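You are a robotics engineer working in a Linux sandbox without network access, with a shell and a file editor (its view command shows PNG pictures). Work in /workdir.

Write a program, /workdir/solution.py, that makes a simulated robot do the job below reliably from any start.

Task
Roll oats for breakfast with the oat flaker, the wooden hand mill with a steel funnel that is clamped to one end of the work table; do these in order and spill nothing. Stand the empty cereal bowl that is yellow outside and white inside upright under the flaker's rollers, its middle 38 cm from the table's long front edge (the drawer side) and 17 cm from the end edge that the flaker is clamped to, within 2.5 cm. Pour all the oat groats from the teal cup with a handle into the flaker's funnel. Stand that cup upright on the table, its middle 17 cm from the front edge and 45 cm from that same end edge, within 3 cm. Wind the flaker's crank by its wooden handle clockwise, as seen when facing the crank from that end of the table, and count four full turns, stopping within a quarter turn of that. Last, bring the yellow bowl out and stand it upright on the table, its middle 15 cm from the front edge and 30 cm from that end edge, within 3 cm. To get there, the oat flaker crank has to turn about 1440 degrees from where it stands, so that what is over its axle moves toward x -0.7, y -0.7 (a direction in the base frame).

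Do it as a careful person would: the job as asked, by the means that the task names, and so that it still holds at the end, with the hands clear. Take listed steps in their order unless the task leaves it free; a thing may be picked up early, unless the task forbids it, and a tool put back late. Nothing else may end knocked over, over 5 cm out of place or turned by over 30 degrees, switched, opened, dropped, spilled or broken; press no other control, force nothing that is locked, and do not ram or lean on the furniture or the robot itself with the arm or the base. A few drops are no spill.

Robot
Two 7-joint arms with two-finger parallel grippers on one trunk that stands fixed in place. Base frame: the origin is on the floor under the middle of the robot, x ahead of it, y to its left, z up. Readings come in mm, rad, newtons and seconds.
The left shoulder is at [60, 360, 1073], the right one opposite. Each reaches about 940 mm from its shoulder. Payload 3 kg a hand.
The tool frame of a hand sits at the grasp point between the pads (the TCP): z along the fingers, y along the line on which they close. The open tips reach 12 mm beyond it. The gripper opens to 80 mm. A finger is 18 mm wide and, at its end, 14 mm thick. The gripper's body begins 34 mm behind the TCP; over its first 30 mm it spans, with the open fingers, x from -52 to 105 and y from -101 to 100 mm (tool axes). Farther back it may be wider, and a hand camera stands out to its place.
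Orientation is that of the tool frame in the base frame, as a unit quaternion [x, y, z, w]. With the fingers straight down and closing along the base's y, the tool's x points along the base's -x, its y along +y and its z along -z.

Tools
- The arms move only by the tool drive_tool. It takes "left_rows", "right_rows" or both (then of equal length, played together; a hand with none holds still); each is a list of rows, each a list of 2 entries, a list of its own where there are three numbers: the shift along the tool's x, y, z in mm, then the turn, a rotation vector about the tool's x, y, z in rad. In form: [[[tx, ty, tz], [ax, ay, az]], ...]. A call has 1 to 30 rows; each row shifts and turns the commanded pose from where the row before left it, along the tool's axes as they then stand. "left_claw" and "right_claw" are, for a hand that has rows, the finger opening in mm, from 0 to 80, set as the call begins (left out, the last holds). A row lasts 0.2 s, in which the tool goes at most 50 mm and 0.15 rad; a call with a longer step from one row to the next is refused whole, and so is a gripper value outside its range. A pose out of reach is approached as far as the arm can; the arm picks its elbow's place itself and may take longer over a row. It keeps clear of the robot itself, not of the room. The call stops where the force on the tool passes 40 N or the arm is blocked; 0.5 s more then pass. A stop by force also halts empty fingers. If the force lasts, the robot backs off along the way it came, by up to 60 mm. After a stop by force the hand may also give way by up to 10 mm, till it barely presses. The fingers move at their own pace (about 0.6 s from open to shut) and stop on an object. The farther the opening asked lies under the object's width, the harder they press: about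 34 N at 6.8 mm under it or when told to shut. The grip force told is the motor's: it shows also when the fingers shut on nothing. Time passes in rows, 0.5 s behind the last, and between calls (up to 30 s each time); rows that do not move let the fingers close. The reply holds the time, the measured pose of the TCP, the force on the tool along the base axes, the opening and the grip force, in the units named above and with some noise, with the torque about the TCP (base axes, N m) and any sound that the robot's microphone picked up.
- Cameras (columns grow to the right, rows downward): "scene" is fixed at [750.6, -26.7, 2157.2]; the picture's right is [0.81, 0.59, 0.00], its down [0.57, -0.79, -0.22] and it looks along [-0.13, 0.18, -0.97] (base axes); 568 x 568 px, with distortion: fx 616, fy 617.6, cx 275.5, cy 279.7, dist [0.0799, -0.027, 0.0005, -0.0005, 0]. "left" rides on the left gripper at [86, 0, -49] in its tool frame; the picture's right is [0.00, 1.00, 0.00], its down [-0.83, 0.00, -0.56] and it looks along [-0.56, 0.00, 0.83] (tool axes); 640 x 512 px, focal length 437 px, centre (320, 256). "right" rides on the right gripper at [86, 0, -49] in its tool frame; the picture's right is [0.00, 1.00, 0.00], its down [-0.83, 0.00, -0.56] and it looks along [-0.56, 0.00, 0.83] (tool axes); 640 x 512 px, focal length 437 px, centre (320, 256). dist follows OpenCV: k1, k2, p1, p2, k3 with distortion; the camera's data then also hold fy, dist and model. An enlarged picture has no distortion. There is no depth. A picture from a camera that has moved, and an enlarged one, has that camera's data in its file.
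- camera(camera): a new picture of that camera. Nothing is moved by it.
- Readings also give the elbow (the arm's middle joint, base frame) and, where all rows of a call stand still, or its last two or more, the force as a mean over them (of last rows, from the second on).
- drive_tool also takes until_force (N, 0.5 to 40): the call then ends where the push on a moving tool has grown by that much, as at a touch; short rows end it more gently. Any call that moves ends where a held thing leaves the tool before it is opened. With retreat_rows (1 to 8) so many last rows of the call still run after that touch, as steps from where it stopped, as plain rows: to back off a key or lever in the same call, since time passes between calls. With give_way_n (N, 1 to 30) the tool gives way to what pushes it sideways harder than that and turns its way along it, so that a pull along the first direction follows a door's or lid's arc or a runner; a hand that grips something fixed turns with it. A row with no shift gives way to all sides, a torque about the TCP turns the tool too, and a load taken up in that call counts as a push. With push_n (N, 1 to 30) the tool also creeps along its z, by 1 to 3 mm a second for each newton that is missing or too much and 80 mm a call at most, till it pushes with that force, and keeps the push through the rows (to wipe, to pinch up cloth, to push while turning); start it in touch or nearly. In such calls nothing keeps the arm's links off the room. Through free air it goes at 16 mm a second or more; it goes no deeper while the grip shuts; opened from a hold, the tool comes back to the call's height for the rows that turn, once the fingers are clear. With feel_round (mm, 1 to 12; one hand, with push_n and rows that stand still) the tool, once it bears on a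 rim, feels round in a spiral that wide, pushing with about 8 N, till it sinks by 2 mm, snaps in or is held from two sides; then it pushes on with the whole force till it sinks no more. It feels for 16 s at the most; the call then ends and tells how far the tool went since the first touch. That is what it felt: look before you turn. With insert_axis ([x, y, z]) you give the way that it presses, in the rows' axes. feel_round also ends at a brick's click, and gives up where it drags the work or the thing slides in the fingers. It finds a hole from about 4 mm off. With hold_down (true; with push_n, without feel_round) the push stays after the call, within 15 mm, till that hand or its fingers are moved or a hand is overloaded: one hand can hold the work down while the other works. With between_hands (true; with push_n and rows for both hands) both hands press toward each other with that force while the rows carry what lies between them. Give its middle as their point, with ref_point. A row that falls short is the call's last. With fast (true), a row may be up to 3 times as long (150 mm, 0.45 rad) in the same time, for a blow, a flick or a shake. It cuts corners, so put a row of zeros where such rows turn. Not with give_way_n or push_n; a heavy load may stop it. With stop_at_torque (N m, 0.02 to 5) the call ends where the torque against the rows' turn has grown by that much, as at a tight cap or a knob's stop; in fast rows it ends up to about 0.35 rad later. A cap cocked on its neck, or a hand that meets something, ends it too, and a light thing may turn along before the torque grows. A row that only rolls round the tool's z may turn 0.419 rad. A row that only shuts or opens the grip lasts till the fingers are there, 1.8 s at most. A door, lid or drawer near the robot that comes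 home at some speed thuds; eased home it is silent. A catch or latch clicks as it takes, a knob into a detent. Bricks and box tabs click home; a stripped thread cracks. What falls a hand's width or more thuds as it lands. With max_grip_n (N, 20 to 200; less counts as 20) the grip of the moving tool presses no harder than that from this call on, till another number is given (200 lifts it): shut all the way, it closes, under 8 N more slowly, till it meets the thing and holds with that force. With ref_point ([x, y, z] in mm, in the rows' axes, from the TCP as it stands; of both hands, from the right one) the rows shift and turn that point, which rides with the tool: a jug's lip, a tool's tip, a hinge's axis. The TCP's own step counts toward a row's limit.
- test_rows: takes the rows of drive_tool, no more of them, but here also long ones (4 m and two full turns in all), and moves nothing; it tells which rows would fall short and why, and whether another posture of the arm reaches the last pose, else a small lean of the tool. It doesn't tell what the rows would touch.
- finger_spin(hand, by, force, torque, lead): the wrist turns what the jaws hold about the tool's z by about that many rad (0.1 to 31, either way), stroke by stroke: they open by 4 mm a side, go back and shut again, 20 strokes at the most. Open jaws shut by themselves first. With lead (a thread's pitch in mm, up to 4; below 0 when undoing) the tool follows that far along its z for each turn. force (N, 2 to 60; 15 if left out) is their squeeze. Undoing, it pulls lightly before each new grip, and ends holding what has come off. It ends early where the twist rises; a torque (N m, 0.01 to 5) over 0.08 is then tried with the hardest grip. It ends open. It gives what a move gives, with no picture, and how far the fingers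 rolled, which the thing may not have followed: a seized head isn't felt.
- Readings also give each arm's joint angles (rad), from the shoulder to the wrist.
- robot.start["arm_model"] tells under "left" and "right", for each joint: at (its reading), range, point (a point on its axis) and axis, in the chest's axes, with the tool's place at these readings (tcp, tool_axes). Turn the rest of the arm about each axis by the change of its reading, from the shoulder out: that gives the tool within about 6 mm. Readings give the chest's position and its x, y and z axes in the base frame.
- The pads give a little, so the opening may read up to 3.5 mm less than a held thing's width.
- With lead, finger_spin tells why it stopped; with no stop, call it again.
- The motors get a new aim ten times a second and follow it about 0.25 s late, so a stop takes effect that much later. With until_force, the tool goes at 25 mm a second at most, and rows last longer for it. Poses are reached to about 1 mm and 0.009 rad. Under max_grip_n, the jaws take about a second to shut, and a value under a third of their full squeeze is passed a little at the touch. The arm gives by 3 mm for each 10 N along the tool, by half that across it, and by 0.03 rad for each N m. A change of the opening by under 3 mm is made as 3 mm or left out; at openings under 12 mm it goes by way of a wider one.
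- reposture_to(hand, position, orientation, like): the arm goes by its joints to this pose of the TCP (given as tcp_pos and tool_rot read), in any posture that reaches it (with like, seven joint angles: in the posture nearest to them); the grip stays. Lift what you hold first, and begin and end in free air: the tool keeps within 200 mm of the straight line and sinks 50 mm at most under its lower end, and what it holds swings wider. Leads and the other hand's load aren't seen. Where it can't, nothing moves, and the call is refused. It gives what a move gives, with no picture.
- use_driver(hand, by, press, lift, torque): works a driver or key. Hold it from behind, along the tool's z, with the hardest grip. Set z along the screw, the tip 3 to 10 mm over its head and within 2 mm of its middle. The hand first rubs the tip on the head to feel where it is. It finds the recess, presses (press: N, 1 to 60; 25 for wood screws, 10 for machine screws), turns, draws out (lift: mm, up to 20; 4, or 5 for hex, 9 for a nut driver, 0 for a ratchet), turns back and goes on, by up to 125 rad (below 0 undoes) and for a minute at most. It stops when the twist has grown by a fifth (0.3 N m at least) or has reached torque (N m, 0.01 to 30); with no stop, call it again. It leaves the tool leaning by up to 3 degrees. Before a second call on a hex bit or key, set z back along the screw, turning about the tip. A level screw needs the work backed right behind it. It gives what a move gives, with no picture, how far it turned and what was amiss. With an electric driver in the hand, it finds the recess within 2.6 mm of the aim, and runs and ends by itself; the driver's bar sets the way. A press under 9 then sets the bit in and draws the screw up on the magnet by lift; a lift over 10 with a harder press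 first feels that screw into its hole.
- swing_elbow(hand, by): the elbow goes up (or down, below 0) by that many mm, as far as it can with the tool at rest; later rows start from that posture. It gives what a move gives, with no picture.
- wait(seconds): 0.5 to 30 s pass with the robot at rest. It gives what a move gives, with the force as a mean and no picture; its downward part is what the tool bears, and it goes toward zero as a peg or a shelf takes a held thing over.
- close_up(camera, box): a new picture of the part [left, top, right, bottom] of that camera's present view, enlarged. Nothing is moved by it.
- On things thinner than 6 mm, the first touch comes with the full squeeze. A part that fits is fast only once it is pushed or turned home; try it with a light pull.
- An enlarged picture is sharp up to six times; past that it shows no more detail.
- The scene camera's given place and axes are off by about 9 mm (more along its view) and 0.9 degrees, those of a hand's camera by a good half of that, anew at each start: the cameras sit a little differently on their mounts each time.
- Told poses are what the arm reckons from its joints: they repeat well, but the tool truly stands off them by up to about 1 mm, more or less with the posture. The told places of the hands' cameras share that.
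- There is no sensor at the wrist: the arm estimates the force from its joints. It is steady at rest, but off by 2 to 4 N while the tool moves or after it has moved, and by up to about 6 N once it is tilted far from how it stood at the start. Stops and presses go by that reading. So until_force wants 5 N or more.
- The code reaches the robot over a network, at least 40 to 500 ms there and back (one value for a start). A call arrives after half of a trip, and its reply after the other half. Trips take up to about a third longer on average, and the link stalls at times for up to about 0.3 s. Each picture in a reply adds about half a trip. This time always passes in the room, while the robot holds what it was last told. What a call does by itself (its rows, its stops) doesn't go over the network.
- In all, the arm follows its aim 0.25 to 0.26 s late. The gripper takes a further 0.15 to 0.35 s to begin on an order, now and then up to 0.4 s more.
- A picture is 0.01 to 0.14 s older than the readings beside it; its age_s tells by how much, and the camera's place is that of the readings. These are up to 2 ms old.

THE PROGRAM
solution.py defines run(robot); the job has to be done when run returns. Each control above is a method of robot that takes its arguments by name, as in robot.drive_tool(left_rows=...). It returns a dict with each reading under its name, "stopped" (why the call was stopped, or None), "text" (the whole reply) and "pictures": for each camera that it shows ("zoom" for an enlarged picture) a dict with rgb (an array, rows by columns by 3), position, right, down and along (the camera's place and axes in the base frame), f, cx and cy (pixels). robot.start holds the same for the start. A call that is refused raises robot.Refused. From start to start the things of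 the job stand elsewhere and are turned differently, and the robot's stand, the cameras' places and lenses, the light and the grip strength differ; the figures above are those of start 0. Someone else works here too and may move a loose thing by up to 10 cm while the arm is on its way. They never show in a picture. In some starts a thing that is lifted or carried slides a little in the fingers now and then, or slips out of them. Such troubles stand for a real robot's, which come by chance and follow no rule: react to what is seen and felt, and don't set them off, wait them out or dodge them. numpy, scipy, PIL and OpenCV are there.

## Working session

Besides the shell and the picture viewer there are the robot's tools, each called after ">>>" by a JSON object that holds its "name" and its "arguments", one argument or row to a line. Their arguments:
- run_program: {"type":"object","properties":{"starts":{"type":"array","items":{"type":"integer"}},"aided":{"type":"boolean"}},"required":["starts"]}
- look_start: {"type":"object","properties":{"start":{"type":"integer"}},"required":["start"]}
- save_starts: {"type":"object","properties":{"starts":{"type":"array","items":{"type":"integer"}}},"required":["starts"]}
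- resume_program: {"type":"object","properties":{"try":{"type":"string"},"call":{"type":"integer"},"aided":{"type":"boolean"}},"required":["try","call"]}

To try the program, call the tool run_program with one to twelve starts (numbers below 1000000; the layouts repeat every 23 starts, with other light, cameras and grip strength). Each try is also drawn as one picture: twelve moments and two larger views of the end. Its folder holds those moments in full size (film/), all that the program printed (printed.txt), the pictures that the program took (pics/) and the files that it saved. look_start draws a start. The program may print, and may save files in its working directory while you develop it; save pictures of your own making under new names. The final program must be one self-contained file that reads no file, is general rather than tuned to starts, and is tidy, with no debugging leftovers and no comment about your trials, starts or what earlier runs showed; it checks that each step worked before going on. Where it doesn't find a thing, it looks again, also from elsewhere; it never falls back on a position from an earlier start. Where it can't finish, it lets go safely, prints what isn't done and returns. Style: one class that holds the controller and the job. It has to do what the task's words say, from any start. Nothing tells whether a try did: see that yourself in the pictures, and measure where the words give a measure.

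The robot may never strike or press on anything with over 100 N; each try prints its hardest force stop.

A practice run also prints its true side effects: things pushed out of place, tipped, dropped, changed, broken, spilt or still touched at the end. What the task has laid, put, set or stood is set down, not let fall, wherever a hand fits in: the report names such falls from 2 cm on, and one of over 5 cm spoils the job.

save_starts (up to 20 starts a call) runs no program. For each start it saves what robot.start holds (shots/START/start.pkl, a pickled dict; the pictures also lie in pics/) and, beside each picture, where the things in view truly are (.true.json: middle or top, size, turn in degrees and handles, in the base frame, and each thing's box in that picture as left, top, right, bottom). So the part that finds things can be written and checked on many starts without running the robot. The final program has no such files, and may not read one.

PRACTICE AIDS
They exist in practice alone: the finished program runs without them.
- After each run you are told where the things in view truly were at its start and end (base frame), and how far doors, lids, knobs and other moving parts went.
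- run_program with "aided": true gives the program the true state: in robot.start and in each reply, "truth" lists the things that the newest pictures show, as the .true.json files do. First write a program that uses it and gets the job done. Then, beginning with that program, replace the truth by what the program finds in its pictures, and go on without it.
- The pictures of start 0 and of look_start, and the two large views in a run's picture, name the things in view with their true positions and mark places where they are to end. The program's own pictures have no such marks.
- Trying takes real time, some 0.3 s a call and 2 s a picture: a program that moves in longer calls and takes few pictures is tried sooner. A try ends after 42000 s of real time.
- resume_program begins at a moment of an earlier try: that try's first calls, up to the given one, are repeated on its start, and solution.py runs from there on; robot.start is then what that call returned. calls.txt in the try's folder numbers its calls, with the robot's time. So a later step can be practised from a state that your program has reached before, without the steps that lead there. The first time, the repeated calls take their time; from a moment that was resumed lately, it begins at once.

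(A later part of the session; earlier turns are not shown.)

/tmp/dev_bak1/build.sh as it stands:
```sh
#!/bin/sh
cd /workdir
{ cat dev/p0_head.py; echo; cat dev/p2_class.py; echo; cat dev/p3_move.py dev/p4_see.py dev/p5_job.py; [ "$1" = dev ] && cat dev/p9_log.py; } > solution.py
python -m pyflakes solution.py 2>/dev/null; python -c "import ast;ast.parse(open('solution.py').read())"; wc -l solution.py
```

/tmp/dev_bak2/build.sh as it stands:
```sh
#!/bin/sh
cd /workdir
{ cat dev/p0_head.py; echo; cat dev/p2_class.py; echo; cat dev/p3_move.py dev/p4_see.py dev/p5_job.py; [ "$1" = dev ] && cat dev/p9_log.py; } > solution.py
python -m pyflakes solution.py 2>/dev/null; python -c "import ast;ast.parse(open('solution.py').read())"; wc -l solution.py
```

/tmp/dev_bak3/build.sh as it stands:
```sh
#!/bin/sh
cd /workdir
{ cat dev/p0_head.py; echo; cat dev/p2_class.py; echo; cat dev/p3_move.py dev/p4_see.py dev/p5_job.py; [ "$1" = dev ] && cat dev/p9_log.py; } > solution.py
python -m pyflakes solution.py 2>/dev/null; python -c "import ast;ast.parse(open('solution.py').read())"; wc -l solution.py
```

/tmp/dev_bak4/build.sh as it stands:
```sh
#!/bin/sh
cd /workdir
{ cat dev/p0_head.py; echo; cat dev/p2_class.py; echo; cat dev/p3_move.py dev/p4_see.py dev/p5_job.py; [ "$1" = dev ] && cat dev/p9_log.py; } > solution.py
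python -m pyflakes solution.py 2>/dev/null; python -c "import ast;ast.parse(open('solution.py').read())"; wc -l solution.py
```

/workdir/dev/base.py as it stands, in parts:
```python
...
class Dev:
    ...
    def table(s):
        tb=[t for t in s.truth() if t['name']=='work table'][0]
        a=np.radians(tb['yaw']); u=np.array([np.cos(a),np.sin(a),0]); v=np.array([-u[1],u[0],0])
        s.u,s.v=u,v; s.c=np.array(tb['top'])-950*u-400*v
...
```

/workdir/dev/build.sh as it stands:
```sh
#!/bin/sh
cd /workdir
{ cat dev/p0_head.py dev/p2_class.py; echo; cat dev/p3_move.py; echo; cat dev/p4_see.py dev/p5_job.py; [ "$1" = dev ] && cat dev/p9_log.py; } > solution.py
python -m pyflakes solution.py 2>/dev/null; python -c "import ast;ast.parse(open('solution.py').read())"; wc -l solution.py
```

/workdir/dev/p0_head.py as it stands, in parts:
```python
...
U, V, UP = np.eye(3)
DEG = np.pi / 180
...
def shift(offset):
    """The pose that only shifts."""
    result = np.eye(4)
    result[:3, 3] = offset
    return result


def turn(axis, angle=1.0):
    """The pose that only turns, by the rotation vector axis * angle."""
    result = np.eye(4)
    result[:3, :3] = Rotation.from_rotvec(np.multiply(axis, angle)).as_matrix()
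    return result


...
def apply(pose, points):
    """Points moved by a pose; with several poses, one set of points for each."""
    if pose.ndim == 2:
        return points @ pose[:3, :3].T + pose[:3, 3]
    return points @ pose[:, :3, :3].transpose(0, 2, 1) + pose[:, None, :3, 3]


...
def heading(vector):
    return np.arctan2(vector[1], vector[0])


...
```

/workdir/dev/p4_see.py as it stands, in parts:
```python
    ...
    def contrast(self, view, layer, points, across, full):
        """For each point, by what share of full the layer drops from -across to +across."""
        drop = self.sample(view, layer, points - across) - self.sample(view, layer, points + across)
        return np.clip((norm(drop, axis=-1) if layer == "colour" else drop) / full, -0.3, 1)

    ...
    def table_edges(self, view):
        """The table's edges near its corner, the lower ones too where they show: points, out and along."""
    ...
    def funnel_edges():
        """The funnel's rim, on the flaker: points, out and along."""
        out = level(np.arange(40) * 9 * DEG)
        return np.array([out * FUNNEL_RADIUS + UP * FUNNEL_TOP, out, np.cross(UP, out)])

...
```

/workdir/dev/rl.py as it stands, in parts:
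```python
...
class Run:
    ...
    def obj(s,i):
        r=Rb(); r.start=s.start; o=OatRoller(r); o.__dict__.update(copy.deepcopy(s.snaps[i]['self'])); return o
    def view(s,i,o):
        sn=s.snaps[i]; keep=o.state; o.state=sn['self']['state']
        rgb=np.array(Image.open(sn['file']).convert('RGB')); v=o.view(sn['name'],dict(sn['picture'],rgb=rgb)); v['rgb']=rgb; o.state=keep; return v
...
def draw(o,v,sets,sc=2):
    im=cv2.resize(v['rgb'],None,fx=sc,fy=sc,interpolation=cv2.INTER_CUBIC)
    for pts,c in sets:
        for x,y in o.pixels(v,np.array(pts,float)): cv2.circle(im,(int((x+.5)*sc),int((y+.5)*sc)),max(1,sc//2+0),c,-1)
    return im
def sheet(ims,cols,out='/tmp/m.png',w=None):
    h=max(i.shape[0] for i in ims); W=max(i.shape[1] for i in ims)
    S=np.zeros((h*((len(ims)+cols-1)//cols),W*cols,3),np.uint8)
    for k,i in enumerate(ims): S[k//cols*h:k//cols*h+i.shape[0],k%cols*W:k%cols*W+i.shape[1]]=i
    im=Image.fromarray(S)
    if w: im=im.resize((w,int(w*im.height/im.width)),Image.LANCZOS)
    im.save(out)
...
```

View /workdir/runs/026_start216/film.png

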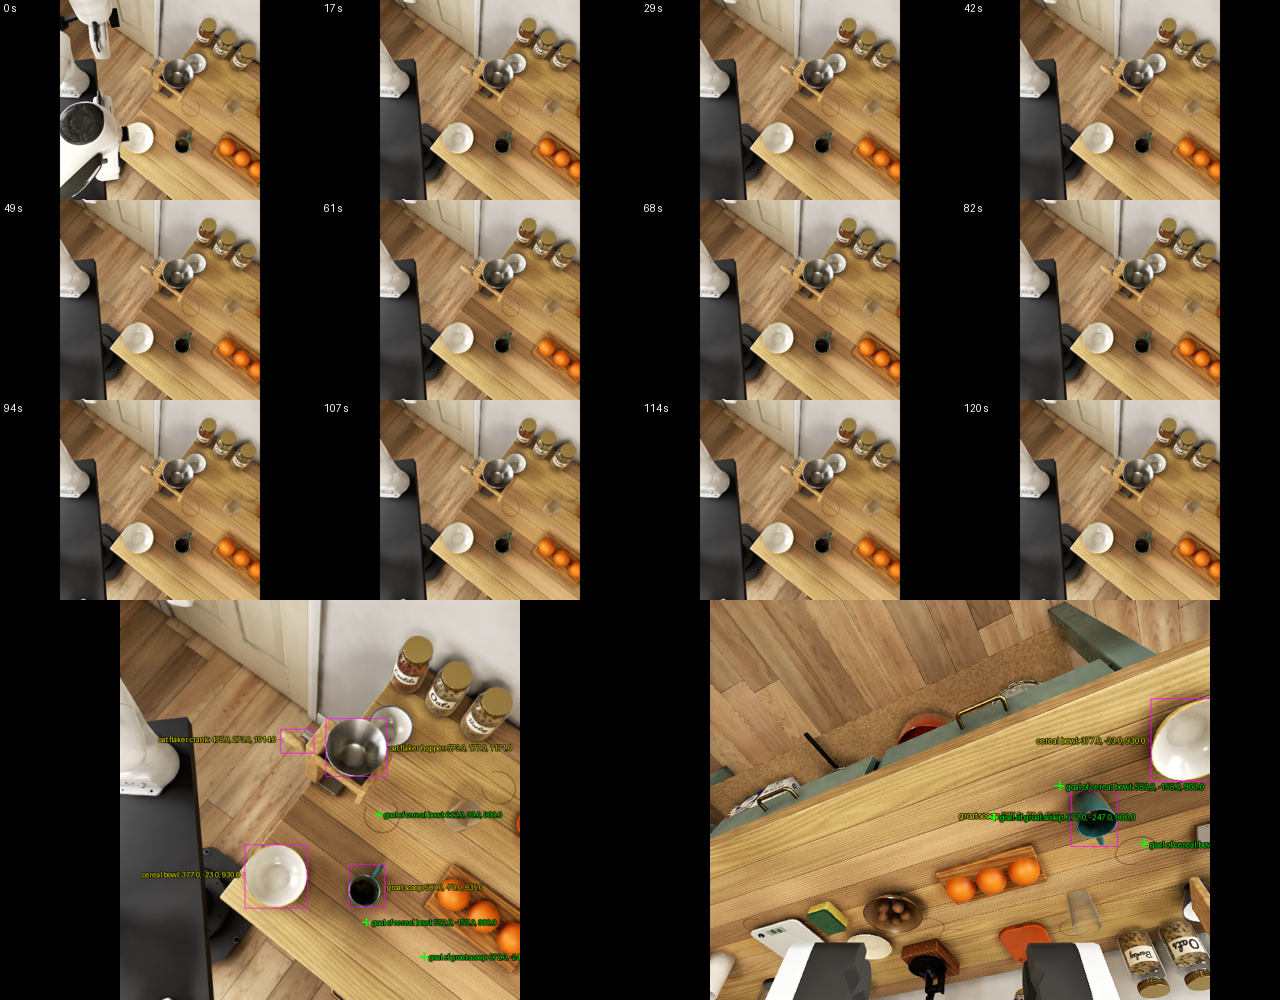

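```bash
cd /workdir && cat runs/026_start216/calls.txt | cut -c1-170; ls runs/026_start216 runs/026_start216/pics; cat dev/p9_log.py; cat dev/mkresume.py
```

```text
1 1.9 s drive_tool
2 2.1 s camera
3 2.8 s camera
4 4.8 s drive_tool
5 5.0 s camera
6 5.6 s camera
7 8.0 s reposture_to
8 9.9 s reposture_to
9 12.0 s reposture_to
10 12.3 s camera
11 14.5 s reposture_to
12 16.7 s reposture_to
13 17.0 s camera
14 19.5 s reposture_to
15 19.7 s camera
16 22.1 s reposture_to
17 25.1 s reposture_to
18 25.4 s camera
19 29.5 s reposture_to
20 29.7 s camera
21 36.6 s drive_tool
22 38.6 s reposture_to
23 38.8 s camera
24 40.0 s drive_tool
25 42.1 s reposture_to
26 42.4 s camera
27 48.9 s drive_tool
28 51.0 s reposture_to
29 51.2 s camera
30 52.4 s drive_tool
31 54.5 s reposture_to
32 54.8 s camera
33 61.1 s drive_tool
34 63.1 s reposture_to
35 63.3 s camera
36 64.5 s drive_tool
37 67.3 s reposture_to
38 67.6 s camera
39 75.2 s drive_tool
40 77.2 s reposture_to
41 77.5 s camera
42 78.6 s drive_tool
43 81.3 s reposture_to
44 81.6 s camera
45 88.7 s drive_tool
46 90.7 s reposture_to
47 91.0 s camera
48 92.2 s drive_tool
49 94.2 s reposture_to
50 94.4 s camera
51 101.1 s drive_tool
52 103.1 s reposture_to
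53 103.4 s camera
54 104.5 s drive_tool
55 106.7 s reposture_to
56 106.9 s camera
57 113.5 s drive_tool
58 115.5 s reposture_to
59 115.8 s camera
60 117.1 s drive_tool
61 119.9 s reposture_to
62 120.1 s camera
runs/026_start216:
calls.txt
film
film.png
pics
printed.txt
solution.py

runs/026_start216/pics:
000_left.json
000_left.png
000_right.json
000_right.png
000_scene.json
000_scene.png
002_right.json
002_right.png
003_right.json
003_right.png
005_left.json
005_left.png
007_left.json
007_left.png
012_left.json
012_left.png
015_scene.json
015_scene.png
017_right.json
017_right.png
021_left.json
021_left.png
024_scene.json
024_scene.png
028_right.json
028_right.png
032_scene.json
032_scene.png
036_right.json
036_right.png
040_scene.json
040_scene.png
044_right.json
044_right.png
048_scene.json
048_scene.png
052_right.json
052_right.png
056_scene.json
056_scene.png
060_right.json
060_right.png
064_scene.json
064_scene.png
068_right.json
068_right.png
072_scene.json
072_scene.png
076_right.json
076_right.png
080_scene.json
080_scene.png


# ======== dev logging ========
import pickle, sys, time, copy, traceback
np.set_printoptions(suppress=True, precision=1, linewidth=250)
LOG = []
def dprint(*a): LOG.append(' '.join(map(str, a)))
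class Proxy:
    def __init__(s, robot):
        s.r = robot; s.start = robot.start; s.Refused = robot.Refused; s.n = 0; s.truth = {}; s.fresh = set(); s.take(robot.start); s.log = []
        s.T = None
        if 'work table' in s.truth:
            s.T = shift(s.truth['work table']['top']) @ turn(UP, -45 * DEG) @ shift([-950, -400, 0])
    def take(s, rep):
        if rep.get('truth') and rep.get('pictures'):
            s.fresh = set()
            for t in rep['truth']: s.truth[t['name']] = t; s.fresh.add(t['name'])
    def __getattr__(s, name):
        f = getattr(s.r, name)
        def call(**k):
            s.n += 1
            try: rep = f(**k)
            except s.Refused as e:
                dprint(f'   #{s.n} {name} REFUSED {e}'); raise
            s.take(rep)
            s.log.append((s.n, name, k, {a: b for a, b in rep.items() if a not in ('pictures', 'text')}))
            extra = [l for l in rep['text'].split('\n') if not l.startswith(('left', 'right', 'chest', 'time', 'stops so far'))] if name in ('drive_tool', 'reposture_to', 'wait') else []
            if extra: dprint(f"   #{s.n} t{rep.get('time_s')} {name}", ' | '.join(extra)[:230])
            return rep
        return call
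def pose_s(P):
    return '(%.1f,%.1f,%.1f h%.0f t%.1f)' % (*P[:3, 3], heading(P[:, 0]) / DEG, np.arccos(min(P[2, 2], 1)) / DEG)
class Dev(OatRoller):
    snaps = []; depth = 0
    def tru(s, kind, P):
        R = s.robot; name = {'bowl': 'cereal bowl', 'cup': 'groat scoop'}[kind]
        if R.T is None or name not in R.truth: return ''
        t = R.truth[name]; c = apply(inv(R.T), np.array(t['centre'], float))
        mine = apply(inv(R.T) @ s.table @ P, np.array([23.5, 0, 35]) if kind == 'cup' else np.array([0, 0, 29.8]))
        return f" TRUE{'' if name in R.fresh else '(old)'} {c} h{wrap((t['yaw'] + 225) * DEG) / DEG:.0f} t{t['tilt']} ERR {mine - c}"
    def say(s, *a):
        dprint(f"#{s.robot.n} t{s.state['time_s']:.0f}", *a)
    def view(s, name, picture=None):
        given = picture is not None
        picture = picture or s.robot.camera(camera=name)['pictures'][name]
        v = super().view(name, picture)
        d = {k: copy.deepcopy(x) for k, x in s.__dict__.items() if k in ('table', 'flaker', 'mounts', 'things', 'held', 'crank_angle', 'command')}
        d['state'] = {k: x for k, x in s.state.items() if k not in ('pictures', 'text', 'arm_model', 'truth')}
        s.snaps.append(dict(given=given, n=s.robot.n, name=name, by=[sys._getframe(i).f_code.co_name for i in range(1, 5)], self=d, truth=dict(s.robot.truth), fresh=set(s.robot.fresh),
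                            picture={k: x for k, x in picture.items() if k != 'rgb'}))
        return v
    def adjust(s, views):
        r = super().adjust(views); out = ''
        if s.robot.T is not None:
            E = inv(s.robot.T) @ s.table; out = f'TABLE ERR {E[:3, 3]} {heading(E[:, 0]) / DEG:.2f} FLAKER ERR {apply(E, s.flaker) - FLAKER_SEAT}'
        s.say('adjust', len(views), {k: round(float(x), 2) for k, x in r.items()}, s.table[:3, 3], '%.2f' % (heading(s.table[:, 0]) / DEG), s.flaker, out); return r
    def find_funnel(s, *a):
        r = super().find_funnel(*a); s.say('funnel', a[0]['name'], [(round(float(q), 2), p[:2].tolist()) for q, p in r]); return r
    def search(s, view, kind, *a):
        P, q = super().search(view, kind, *a); s.q = q; s.P = P; return P, q
    def sight(s, view, kind, *a, **k):
        r = super().sight(view, kind, *a, **k)
        P = s.P if kind == 'bowl' or not r else shift(s.P[:3, 3]) @ turn(UP, heading(s.things[kind][:, 0]))
        s.say('sight', view['name'], kind, r, '%.2f' % s.q, pose_s(P), s.tru(kind, P)); return r
    def peek(s, what):
        if s.robot.T is not None and s.held:
            hand, kind, grip = s.held; s.view('scene'); P = s.pose(hand) @ grip
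            s.say('held', kind, what, 'w%.1f' % s.width(hand), pose_s(P), s.tru(kind, P))
    def lift(s):
        r = super().lift(); s.peek('lifted')
        if not r: s.say('LOST at lift')
        return r
    def lower(s, spot):
        s.peek('carried'); s.say('lower', 'w%.1f' % s.width(s.held[0])); super().lower(spot)
    def withdraw(s, hand, kind):
        if s.empty(hand, kind): s.say('LOST', kind, pose_s(s.pose(hand)))
        elif s.held and kind != 'crank':
            z = (s.pose(hand) @ s.held[2])[2, 3]; s.say('release z%.1f' % z, 'SLID' if abs(z) > 6 else '')
        super().withdraw(hand, kind)
    def slide(s, b):
        r = super().slide(b); s.say('slide %.1f' % r, 'SLID' if r > 4 else ''); s.peek('slide'); return r
    def reposture(s, hand, joints):
        q = s.joints(hand); r = super().reposture(hand, joints)
        if not r: s.say('POSTURE', hand, np.round(q, 2).tolist(), np.round(joints, 2).tolist(), np.round(s.joints(hand), 2).tolist())
        return r
    def bowl_stays(s):
        n = len(LOG); r = super().bowl_stays(); line = LOG[n:]; del LOG[n:]; s.bq = line[-1].split()[5:8]
        if not r: s.say('BOWL MOVED', line)
        return r
    def groats_in(s, *a):
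        r = super().groats_in(*a); s.say('groats %.3f' % r); return r
    def find_crank(s, v):
        a, q = super().find_crank(v); s.say('crank seen', v['name'], '%.1f %.2f' % (a / DEG, q), s.robot.truth.get('oat flaker crank', {}).get('now')); return a, q
    def best_plan(s, planner):
        t = time.time(); p = super().best_plan(planner)
        s.say('plan', sys._getframe(1).f_code.co_name, p and (p['hand'], round(float(p['cost']), 2), pose_s(p['spot']) if 'spot' in p else np.round(np.array(p['holds']) / DEG).astype(int).tolist()), '%.0fs' % (time.time() - t)); return p
    def travel(s, hand, goal):
        r = super().travel(hand, goal); e = np.abs(s.joints(hand) - goal).max()
        if not r or e > 0.2: s.say('TRAVEL', hand, r, '%.2f' % e, sys._getframe(1).f_code.co_name)
        return r
    def move(s, hand, way, **k):
        r = super().move(hand, way, **k); by = sys._getframe(1).f_code.co_name
        if not r: s.say('move short' if by == 'lower' else 'MOVE SHORT', by, hand, (s.pose(hand) - way[-1])[:3, 3], s.state[hand + '_wrist_force'], 'w', s.width(hand))
        if by == 'stroke' and len(way) > 1: s.last = f"off {(s.pose(hand) - way[-1])[:3, 3]} F {apply(turn(UP, 45 * DEG), np.array(s.state[hand + '_wrist_force']))} w {s.width(hand)}"
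        return r
    def grasp(s, hand, kind):
        r = super().grasp(hand, kind); s.gw = s.width(hand)
        if kind != 'crank' or not r: s.say('grasp', hand, kind, r, s.width(hand), s.state[hand + '_grasp_force'], s.state[hand + '_wrist_force'])
        return r
    def plan_strokes(s, *a, **k):
        t = time.time(); p = super().plan_strokes(*a, **k)
        s.ps = p and '%.1f %s %d %.1fs' % (p[0]['cost'], np.round(p[0]['holds'][1] / DEG), len(p[0]['holds']) - 1, time.time() - t)
        if not p and sys._getframe(1).f_code.co_name == 'strokes': s.say('NO STROKE None')
        return p
    def route(s, hand, goal):
        t = time.time(); r = super().route(hand, goal)
        if time.process_time() - getattr(s, 'pt', 0) >= 0 and r is not None and s.drew != s.random.bit_generator.state['state']['state']: s.say('ROUTE drawn', hand, np.round(r, 1).tolist())
        s.drew = s.random.bit_generator.state['state']['state']; return r
    drew = np.random.default_rng(0).bit_generator.state['state']['state']
    def stroke(s, *a):
        s.last = ''; r = super().stroke(*a); s.say('stroke', r, '%.1f' % (s.crank_angle / DEG), getattr(s, 'gw', 0), s.last, s.ps, 'bowl', *s.bq[1:2]); return r
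    def tip_out(s, *a):
        r = super().tip_out(*a); s.say('tip_out', r); return r
    def follows(s, *a):
        r = super().follows(*a)
        if not r: s.say('NOT FOLLOWED')
        return r
def run(robot):
    t = time.time(); R = Proxy(robot); o = Dev(R)
    try: o.run()
    except Exception: print(traceback.format_exc())
    o.say('end', '%.0fs real' % (time.time() - t))
    open('dev.txt', 'w').write('\n'.join(LOG) + '\n')
    pickle.dump(dict(snaps=o.snaps, log=R.log, T=R.T, start={k: x for k, x in robot.start.items() if k != 'pictures'}), open('log.pkl', 'wb'))
# usage: mkresume.py RUN CALL body.py  -> solution.py that restores the state of that moment and runs body(o)
import sys,os,base64
which,call,body=sys.argv[1],int(sys.argv[2]),open(sys.argv[3]).read()
exec(open('/workdir/dev/rl.py').read())
R=Run(which); i=max(k for k,s in enumerate(R.snaps) if s['n']<=call); d=copy.deepcopy(R.snaps[i]['self'])
for n,name,k,rep in R.log:
    if n<=call: d['state'].update({a:b for a,b in rep.items() if a!='truth'})
blob=base64.b64encode(pickle.dumps((R.start,d,R.T))).decode()
os.system('sh /workdir/dev/build.sh dev')
open('/workdir/solution.py','a').write(f'''
import base64
{body}
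def run(robot):
    start,d,T=pickle.loads(base64.b64decode({blob!r}))
    R=Proxy(robot); R.start=start; R.T=T; o=Dev(R); o.__dict__.update(d)
    for h in HANDS: o.command[h]=o.read_pose(h)
    try: body(o)
    except Exception: print(traceback.format_exc())
    print('\\n'.join(LOG))
''')
```

```bash
cd /workdir && python - <<'EOF'
from PIL import Image
p='runs/026_start216/pics/'
n=['024_scene','028_right','036_right','044_right']
im=Image.new('RGB',(1280,1080))
for i,k in enumerate(n):
    im.paste(Image.open(p+k+'.png').convert('RGB'),((i%2)*640,(i//2)*568))
im.save('/tmp/m.png')
EOF
cat dev/rl.py; cat dev/brief.py
```

```text
import sys,json,pickle,glob,copy,time,os; sys.path.insert(0,'/workdir/dev')
import numpy as np
from PIL import Image
exec(''.join(open(f'/workdir/dev/{n}.py').read()+'\n' for n in('p0_head','p2_class','p3_move','p4_see','p5_job')))
np.set_printoptions(suppress=True,precision=1,linewidth=220)
class Rb: Refused=Exception
class Run:
    def __init__(s,d):
        s.d=d=d if '/' in d else '/workdir/runs/'+d
        L=pickle.load(open(d+'/log.pkl','rb')); s.__dict__.update(L)
        s.files=sorted(f for f in glob.glob(d+'/pics/*.png') if '/000_' not in f); k=0
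        for i,sn in enumerate(s.snaps):
            if sn.get('given',i in(0,3,6)): sn['file']=f"{d}/pics/000_{sn['name']}.png"
            else:
                sn['file']=s.files[k] if k<len(s.files) else None; k+=1
    def obj(s,i):
        r=Rb(); r.start=s.start; o=OatRoller(r); o.__dict__.update(copy.deepcopy(s.snaps[i]['self'])); return o
    def view(s,i,o):
        sn=s.snaps[i]; keep=o.state; o.state=sn['self']['state']
        rgb=np.array(Image.open(sn['file']).convert('RGB')); v=o.view(sn['name'],dict(sn['picture'],rgb=rgb)); v['rgb']=rgb; o.state=keep; return v
    def true(s,i,o,kind):
        t=s.snaps[i]['truth'][{'bowl':'cereal bowl','cup':'groat scoop'}[kind]]
        P=shift(t['centre'])@turn(UP,(t['yaw']+180)*DEG)@shift([-23.5,0,-35] if kind=='cup' else [0,0,-29.8])
        return inv(o.table)@P
def draw(o,v,sets,sc=2):
    im=cv2.resize(v['rgb'],None,fx=sc,fy=sc,interpolation=cv2.INTER_CUBIC)
    for pts,c in sets:
        for x,y in o.pixels(v,np.array(pts,float)): cv2.circle(im,(int((x+.5)*sc),int((y+.5)*sc)),max(1,sc//2+0),c,-1)
    return im
def sheet(ims,cols,out='/tmp/m.png',w=None):
    h=max(i.shape[0] for i in ims); W=max(i.shape[1] for i in ims)
    S=np.zeros((h*((len(ims)+cols-1)//cols),W*cols,3),np.uint8)
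    for k,i in enumerate(ims): S[k//cols*h:k//cols*h+i.shape[0],k%cols*W:k%cols*W+i.shape[1]]=i
    im=Image.fromarray(S)
    if w: im=im.resize((w,int(w*im.height/im.width)),Image.LANCZOS)
    im.save(out)
ring=level(np.arange(72)*5*DEG)
import sys,re,glob,numpy as np
# anomalies of runs
for d in sorted(glob.glob('/workdir/runs/'+sys.argv[1]+'_*'),key=lambda d:int(d.split('start')[-1])):
    L=open(d+'/dev.txt').read().split('\n'); print('==',d.split('/')[-1],L[-2]); mx={}
    for l in L:
        m=re.search(r'TRUE(\(old\))? \[(.*?)\] h(\S+) t(\S+) ERR \[(.*?)\]',l)
        if m:
            e=np.array(m[5].split(),float); tilt=float(m[4]); w=l.split()
            key=w[2]+' '+(w[3] if w[2]=='held' else 'scene' if w[3]=='scene' else 'hand')
            if not m[1]: mx[key]=max(mx.get(key,0),round(float(np.linalg.norm(e)),1))
            if ' False ' in l or (not m[1] and np.linalg.norm(e)>(14 if 'scene' in key else 7)) or tilt>7: print('  ',l[:170])
        elif re.search('False|SLID|LOST|MOVED|POSTURE|REFUSED|TRAVEL|SHORT|NOT|stops so|None|left the|fell|thud|sound|heard|Stopped',l) or ('groats' in l and not l.endswith('0.000')): print('  ',l[:210])
    print('   max',mx, 'plans',[' '.join(l.split()[3:6]).replace("'",'').replace('(','').replace(',','') for l in L if ' plan ' in l])
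```

View /tmp/m.png

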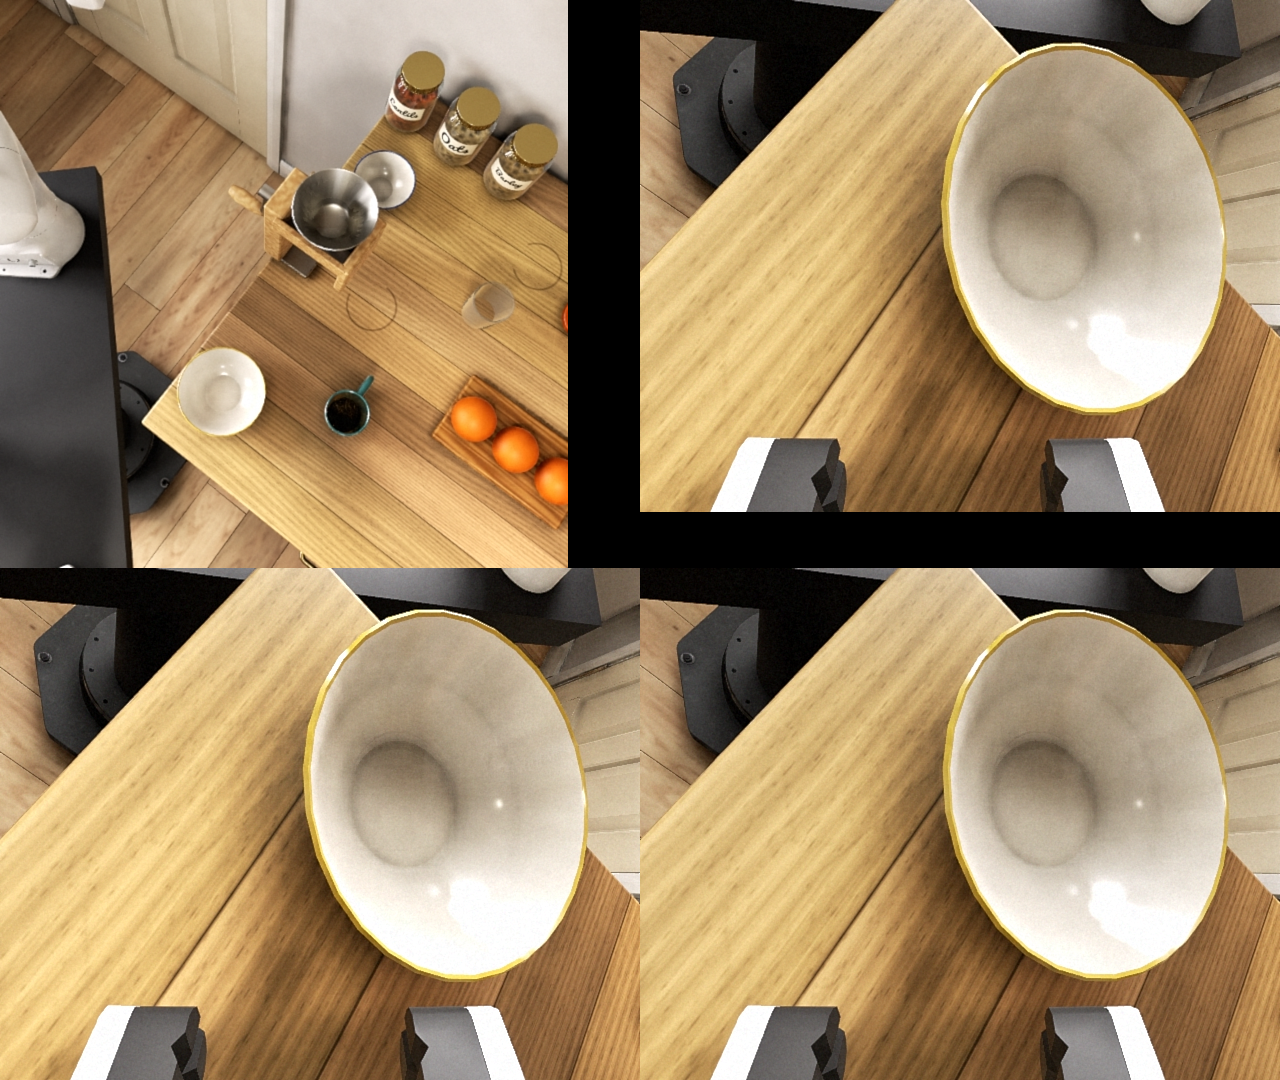

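```bash
cd /workdir && sh dev/build.sh dev
```

```text
1510 solution.py
```

>>> {"name": "run_program", "arguments": {
  "starts": [216],
  "aided": true
}}

```text
start 216: the program ran to its end; ended at 125 s after 62 calls; force stops 0; side effects: none; picture: runs/027_start216/film.png
truly, at the start (base frame, mm): cereal bowl middle [377.0, -23.0, 930.0], turned -135.0 degrees; work table top [1188.0, -438.0, 900.0], turned -45.0 degrees; groat scoop middle [587.0, -70.0, 935.0], turned -135.0 degrees; oat flaker hopper middle [573.0, 177.0, 1171.0], turned -135.0 degrees; oat flaker crank middle [475.0, 273.0, 1014.0], turned to 0.0 degrees (shut 0.0, open 360.0)
truly, at the end (base frame, mm): cereal bowl middle [377.0, -23.0, 930.0], turned -135.0 degrees; work table top [1188.0, -438.0, 900.0], turned -45.0 degrees; groat scoop middle [587.0, -70.0, 935.0], turned -135.0 degrees; oat flaker hopper middle [573.0, 177.0, 1171.0], turned -135.0 degrees; oat flaker crank middle [475.0, 273.0, 1014.0], turned to 0.0 degrees (shut 0.0, open 360.0)
truly, parts that move: oat flaker crank turns from 0 (shut) to 360 (open) degrees: 0 at the start, 0 to 0 on the way, 0 at the end; left work table drawer slides from 0 (shut) to 429 (open) mm: 0 at the start, 0 to 0 on the way, 0 at the end
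Stopped: the bowl could not be brought to its place. Not done: standing the bowl under the rollers; pouring the groats into the funnel; standing the cup at its place; winding the crank; bringing the bowl out.
```

```bash
cd /workdir && cut -c1-200 runs/027_start216/dev.txt | head -40; ls -d runs/* | wc -l; ls -d runs/* | sed 's/_start.*//' | uniq -c; ls dev
```

```text
#6 t5 funnel scene [(0.72, [52.0, 300.0]), (0.24, [84.0, 12.0]), (0.17, [76.0, 360.0])]
#10 t12 funnel left [(0.77, [94.0, 418.0]), (0.22, [32.0, 448.0])]
#13 t17 funnel scene [(0.73, [68.0, 382.0]), (0.17, [90.0, 444.0])]
#16 t21 adjust 5 {'table': 0.55, 'flaker': 0.9, 'hand': 0.86} [212.6 -16.8 901.3] -50.42 [ 81.1 400.5   0. ] TABLE ERR [-37.5   8.1   1.3] -5.42 FLAKER ERR [ 1.  -0.8  1.3]
#18 t24 adjust 6 {'table': 0.6, 'flaker': 0.93, 'hand': 0.88} [214.5 -24.6 901.3] -49.59 [ 79.7 398.9   0. ] TABLE ERR [-30.7   4.    1.3] -4.59 FLAKER ERR [ 0.7 -4.8  1.3]
#20 t28 sight scene bowl True 0.80 (108.0,124.0,0.0 h0 t0.0)  TRUE [ 83.1 120.   30. ] h90 t0 ERR [ 3.8 -1.   1.1]
#20 t28 sight scene cup True 0.99 (278.0,231.5,0.0 h94 t0.0)  TRUE [264.8 235.2  35. ] h90 t0 ERR [0.4 0.8 1.3]
#20 t28 plan transfer ('right', 1.58, '(159.0,384.0,0.0 h-60 t0.0)') 5s
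#23 t38 sight right bowl False 0.43 (-2.5,179.5,0.0 h0 t0.0)  TRUE [ 83.1 120.   30. ] h90 t0 ERR [-101.9   63.1    1.1]
#26 t42 sight scene bowl True 0.81 (108.0,124.0,0.0 h0 t0.0)  TRUE [ 83.1 120.   30. ] h90 t0 ERR [ 3.8 -1.   1.1]
#26 t42 sight scene cup True 0.99 (278.5,231.5,0.0 h94 t0.0)  TRUE [264.8 235.2  35. ] h90 t0 ERR [0.9 0.7 1.3]
#26 t42 plan transfer ('right', 1.58, '(159.0,384.0,0.0 h-60 t0.0)') 4s
#29 t52 sight right bowl False 0.42 (212.5,9.5,0.0 h0 t0.0)  TRUE [ 83.1 120.   30. ] h90 t0 ERR [  98.8 -123.5    1.1]
#32 t56 sight scene bowl True 0.80 (108.5,124.0,0.0 h0 t0.0)  TRUE [ 83.1 120.   30. ] h90 t0 ERR [ 4.3 -1.1  1.1]
#32 t56 sight scene cup True 0.99 (278.5,231.5,0.0 h94 t0.0)  TRUE [264.8 235.2  35. ] h90 t0 ERR [0.9 0.7 1.3]
#32 t56 plan transfer ('right', 1.58, '(159.0,384.0,0.0 h-60 t0.0)') 4s
#35 t65 sight right bowl False 0.44 (212.5,8.0,0.0 h0 t0.0)  TRUE [ 83.1 120.   30. ] h90 t0 ERR [  98.7 -125.     1.1]
#38 t69 sight scene bowl True 0.81 (108.0,124.0,0.0 h0 t0.0)  TRUE [ 83.1 120.   30. ] h90 t0 ERR [ 3.8 -1.   1.1]
#38 t69 sight scene cup True 0.99 (278.5,231.5,0.0 h94 t0.0)  TRUE [264.8 235.2  35. ] h90 t0 ERR [0.9 0.7 1.3]
#38 t69 plan transfer ('right', 1.58, '(159.0,384.0,0.0 h-60 t0.0)') 4s
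#41 t80 sight right bowl False 0.39 (-4.5,205.0,0.0 h0 t0.0)  TRUE [ 83.1 120.   30. ] h90 t0 ERR [-101.9   88.7    1.1]
#44 t83 sight scene bowl True 0.80 (108.5,124.0,0.0 h0 t0.0)  TRUE [ 83.1 120.   30. ] h90 t0 ERR [ 4.3 -1.1  1.1]
#44 t83 sight scene cup True 0.99 (278.5,231.5,0.0 h94 t0.0)  TRUE [264.8 235.2  35. ] h90 t0 ERR [0.9 0.7 1.3]
#44 t83 plan transfer ('right', 1.58, '(159.0,384.0,0.0 h-60 t0.0)') 4s
#47 t92 sight right bowl False 0.42 (212.5,8.5,0.0 h0 t0.0)  TRUE [ 83.1 120.   30. ] h90 t0 ERR [  98.7 -124.5    1.1]
#50 t97 sight scene bowl True 0.81 (108.0,124.0,0.0 h0 t0.0)  TRUE [ 83.1 120.   30. ] h90 t0 ERR [ 3.8 -1.   1.1]
#50 t97 sight scene cup True 0.99 (278.5,231.5,0.0 h94 t0.0)  TRUE [264.8 235.2  35. ] h90 t0 ERR [0.9 0.7 1.3]
#50 t97 plan transfer ('right', 1.58, '(159.0,384.0,0.0 h-60 t0.0)') 5s
#53 t107 sight right bowl False 0.40 (-2.5,179.5,0.0 h0 t0.0)  TRUE [ 83.1 120.   30. ] h90 t0 ERR [-101.9   63.1    1.1]
#56 t111 sight scene bowl True 0.81 (108.0,124.0,0.0 h0 t0.0)  TRUE [ 83.1 120.   30. ] h90 t0 ERR [ 3.8 -1.   1.1]
#56 t111 sight scene cup True 0.99 (278.5,231.5,0.0 h94 t0.0)  TRUE [264.8 235.2  35. ] h90 t0 ERR [0.9 0.7 1.3]
#56 t111 plan transfer ('right', 1.58, '(159.0,384.0,0.0 h-60 t0.0)') 5s
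#59 t121 sight right bowl False 0.42 (213.5,10.0,0.0 h0 t0.0)  TRUE [ 83.1 120.   30. ] h90 t0 ERR [  99.8 -123.1    1.1]
#62 t124 sight scene bowl True 0.81 (108.5,124.0,0.0 h0 t0.0)  TRUE [ 83.1 120.   30. ] h90 t0 ERR [ 4.3 -1.1  1.1]
#62 t124 sight scene cup True 0.99 (278.5,231.5,0.0 h94 t0.0)  TRUE [264.8 235.2  35. ] h90 t0 ERR [0.9 0.7 1.3]
#62 t124 end 250s real
133
      1 runs/003
      1 runs/004
      1 runs/005
      1 runs/006
      1 runs/007
      8 runs/008
      2 runs/009
     12 runs/010
      1 runs/011
     12 runs/012
     12 runs/013
      1 runs/014
     12 runs/015
     12 runs/016
      2 runs/017
     12 runs/018
      1 runs/019
      1 runs/020
     12 runs/021
     12 runs/022
      1 runs/023
      1 runs/024
      1 runs/025
     12 runs/026
      1 runs/027
base.py
brief.py
build.sh
clean_v1.py
e1.py
e2.py
e3.py
e4.py
fake.py
fing.py
kin.py
m2.py
m3.py
meas.py
mkresume.py
mont.py
ns.py
off1.py
off10.py
off11.py
off12.py
off13.py
off14.py
off15.py
off16.py
off17.py
off18.py
off19.py
off2.py
off3.py
off4.py
off5.py
off6.py
off7.py
off8.py
off9.py
p0_head.py
p2_class.py
p3_move.py
p4_see.py
p5_job.py
p8_head.py
p8_nowind.py
p8_room.py
p8_survey.py
p9_log.py
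rl.py
sub.py
truth.py
```

```bash
cd /workdir && grep -h "adjust 6" runs/0{12,13,15,18,21,22}_*/dev.txt | awk '{print $6,$8,$10}' | tr -d ',}' | sort -n | awk '{printf "%s/%s/%s ", $1,$2,$3} END {print ""}'; cat > /tmp/a1.py <<'EOF'
exec(open('/workdir/dev/rl.py').read())
R=Run('027_start216')
for i,s in enumerate(R.snaps[:13]): print(i,s['n'],s['name'],s['by'],s['file'])
EOF
python /tmp/a1.py; cat dev/p8_survey.py; cat dev/off19.py | head -60
```

```text
0.76/0.99/0.99 0.81/0.88/0.96 0.82/0.96/0.98 0.83/0.85/0.99 0.83/0.92/0.99 0.83/0.94/0.99 0.83/0.98/0.98 0.84/0.91/0.99 0.85/0.98/0.97 0.86/0.86/0.95 0.86/0.89/0.99 0.87/0.95/0.98 0.88/0.88/0.99 0.88/0.9/0.99 0.88/0.95/0.98 0.89/0.89/0.99 0.89/0.9/0.96 0.89/0.9/0.99 0.89/0.91/0.99 0.89/0.93/0.99 0.89/0.94/0.96 0.89/0.96/0.99 0.9/0.84/0.98 0.9/0.85/0.99 0.9/0.86/0.99 0.9/0.9/0.96 0.9/0.9/0.99 0.9/0.95/0.96 0.9/0.96/0.96 0.9/0.98/0.99 0.91/0.86/0.96 0.91/0.86/0.98 0.91/0.87/0.97 0.91/0.9/0.96 0.91/0.9/0.97 0.91/0.95/0.98 0.91/0.97/0.98 0.91/0.98/0.95 0.92/0.86/0.96 0.92/0.86/0.97 0.92/0.86/0.98 0.92/0.87/0.98 0.92/0.89/0.99 0.92/0.9/0.98 0.92/0.9/0.99 0.92/0.91/0.98 0.92/0.91/0.98 0.92/0.92/0.96 0.92/0.93/0.99 0.93/0.84/0.94 0.93/0.9/0.97 0.93/0.9/0.98 0.93/0.94/0.99 0.93/0.98/0.98 0.94/0.88/0.99 0.94/0.9/0.98 0.94/0.9/0.99 0.94/0.91/0.98 0.94/0.94/0.99 0.94/0.95/0.98 0.95/0.87/0.96 0.95/0.92/0.98 0.95/0.93/0.95 0.95/0.96/0.98 0.96/0.87/0.98 0.96/0.9/0.98 0.96/0.9/0.99 0.96/0.94/0.99 0.96/0.96/0.99 0.97/0.89/0.98 0.97/0.97/0.94 0.98/0.9/0.98 
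0 0 right ['survey', 'run', 'run', '<module>'] /workdir/runs/027_start216/pics/000_right.png
1 2 right ['survey', 'run', 'run', '<module>'] /workdir/runs/027_start216/pics/002_right.png
2 3 right ['survey', 'run', 'run', '<module>'] /workdir/runs/027_start216/pics/003_right.png
3 3 left ['survey', 'run', 'run', '<module>'] /workdir/runs/027_start216/pics/000_left.png
4 5 left ['survey', 'run', 'run', '<module>'] /workdir/runs/027_start216/pics/005_left.png
5 6 left ['survey', 'run', 'run', '<module>'] /workdir/runs/027_start216/pics/007_left.png
6 6 scene ['survey', 'run', 'run', '<module>'] /workdir/runs/027_start216/pics/000_scene.png
7 10 left ['look_at', 'survey_from_near', 'survey', 'run'] /workdir/runs/027_start216/pics/012_left.png
8 13 scene ['survey_from_near', 'survey', 'run', 'run'] /workdir/runs/027_start216/pics/015_scene.png
9 15 right ['look_at', 'survey_from_near', 'survey', 'run'] /workdir/runs/027_start216/pics/017_right.png
10 18 left ['look_at', 'look_at_crank', 'survey_from_near', 'survey'] /workdir/runs/027_start216/pics/021_left.png
11 20 scene ['glances', 'locate', 'stand', 'stand_bowl_under'] /workdir/runs/027_start216/pics/023_scene.png
12 23 right ['take', 'transfer', 'stand', 'stand_bowl_under'] /workdir/runs/027_start216/pics/027_right.png

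def _run(self):
    self.survey(); self.locate()
    for hand, kind in (('right', 'bowl'), ('right', 'cup'), ('left', 'bowl')):
        for v in self.look_at(hand, self.things[kind][:3, 3] + UP * 60, 200, (50, 70)):
            self.sight(v, kind, self.things[kind], 130)
        if kind != 'bowl': self.rest()
    self.see_crank()
    print({k: np.r_[m[:3, 3], Rotation.from_matrix(m[:3, :3]).as_rotvec() / DEG] for k, m in self.mounts.items()})
Dev.run = _run
import sys,os; sys.argv=['x']
exec(open('/workdir/dev/fake.py').read())
def mk(layout):
    d,t=TR.load(layout); r=Rb(); r.start=d; o=Fake(r); o.log=[]
    o.table=shift(t['corner'])@turn(UP,-45*DEG)
    for h in HANDS: o.put(h,REST.copy())
    o.things={'cup':shift([440,170,0])}; return o
def fmap(layout,grips=None,mode='pick'):
    o=mk(layout)
    if grips: o.grips=grips
    print('layout',layout,mode,'u=',list(range(100,261,20)))
    for v in range(480,339,-20):
        row=''
        for u in range(100,261,20):
            if np.hypot(u-159,v-384)>105: row+='      '; continue
            o.things['bowl']=shift([u,v,0]); s='   -  '
            for h in HANDS:
                P=o.plan_pick(h,'bowl')
                if P and mode!='pick': P=o.plan_carry(P[:40],'bowl',spots_at('bowl',BOWL_UNDER_ROLLERS)[::2]+o.free_spots('bowl',1)[::2])
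                if P: s=' %s%4.1f'%(h[0],P[0]['cost']); break
            row+=s
        print(v,row,flush=True)
def wide(kind,to_pour=False):
    for around, lean, side in product(np.arange(0, 360, 10) * DEG, (0,20, 40, 50,60,70), (1, -1)):
        out = level(around)
        down = -np.sin(BOWL_WALL_SLANT) * out - np.cos(BOWL_WALL_SLANT) * UP
        wall = out * (RADIUS["bowl"] - 2) + UP * HEIGHT["bowl"] + down * 15
        yield abs(lean - 40) / 50, inv(aim(wall, down, side * np.cross(UP, out)) @ turn(V, lean * DEG))
if __name__=='__main__':
    k=int(os.environ['K'])
    for L in (15,0): fmap(L,wide if k else None)
```

```bash
cd /workdir && cat dev/truth.py; cat runs/026_start216/pics/012_left.json; cat runs/026_start216/pics/015_scene.json; cat > /tmp/a1.py <<'EOF'
exec(open('/workdir/dev/rl.py').read())
R=Run('027_start216')
o=R.obj(9)
ims=[]
V_=[R.view(i,o) for i in (2,5,7,8,9)]
print(o.table[:3,3],heading(o.table[:,0])/DEG, R.T[:3,3])
angles = np.arange(-20, 20.1, 0.4) * DEG
turns = np.array([shift(o.flaker) @ turn(UP, angle) @ shift(-o.flaker) for angle in angles])
import matplotlib; matplotlib.use('Agg'); import matplotlib.pyplot as plt
tot=0
for v in V_:
    points,out,_=o.table_edges(v)
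    sc=np.nansum(o.contrast(v,'colour',apply(turns,points),out*7,0.35),1); tot=tot+sc
    plt.plot(angles/DEG,sc,label=v['name'])
    ims.append(draw(o,v,[(points,(255,0,0)),(apply(shift(o.flaker),o.funnel_edges()[0]),(0,255,0))],1))
plt.plot(angles/DEG,tot/3,'k'); plt.legend(); plt.savefig('/tmp/p.png',dpi=100)
ims.append(np.array(Image.open('/tmp/p.png').convert('RGB')))
sheet(ims,3)
EOF
python /tmp/a1.py
```

```text
import json,pickle,numpy as np
u=np.array([1,-1,0])/2**.5; v=np.array([1,1,0])/2**.5; B=np.column_stack([u,v,[0,0,1]])
def load(s):
    T={}
    for c in ['scene','left','right']:
        for t in json.load(open(f'/workdir/shots/{s}/pics/000_{c}.true.json'))['things']: T.setdefault(t['name'],t)
    c=np.array(T['work table']['top'])-950*u-400*v
    a=np.radians(T['groat scoop']['yaw']); 
    cup=np.array(T['groat scoop']['centre'])+23.5*np.array([np.cos(a),np.sin(a),0]); cup[2]=900
    bowl=np.array(T['cereal bowl']['centre']); bowl[2]=900
    return pickle.load(open(f'/workdir/shots/{s}/start.pkl','rb')),dict(corner=c,cup=cup,bowl=bowl,hopper=np.array(T['oat flaker hopper']['centre']),T=T)
{"position": [420.0, 176.3, 1494.2], "right": [-0.79, 0.499, -0.3562], "down": [0.4568, 0.8666, 0.201], "along": [0.409, -0.0039, -0.9125], "f": 436.8, "cx": 320.0, "cy": 256.0, "age_s": 0.032}{"position": [427.4, -144.5, 2137.7], "right": [0.9921, -0.1257, 0.0], "down": [-0.122, -0.9624, -0.2426], "along": [0.0305, 0.2406, -0.9701], "f": 715.9, "cx": 275.5, "cy": 279.7, "fy": 717.8, "dist": [0.0799, -0.027, 0.0005, -0.0005, 0], "model": "radial", "age_s": 0.047}[232.1 -48.1 900. ] -45.00000000000001 [233.4 -49.1 900. ]Traceback (most recent call last):
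  File "/tmp/a1.py", line 9, in <module>
    import matplotlib; matplotlib.use('Agg'); import matplotlib.pyplot as plt
    ^^^^^^^^^^^^^^^^^
ModuleNotFoundError: No module named 'matplotlib'
```

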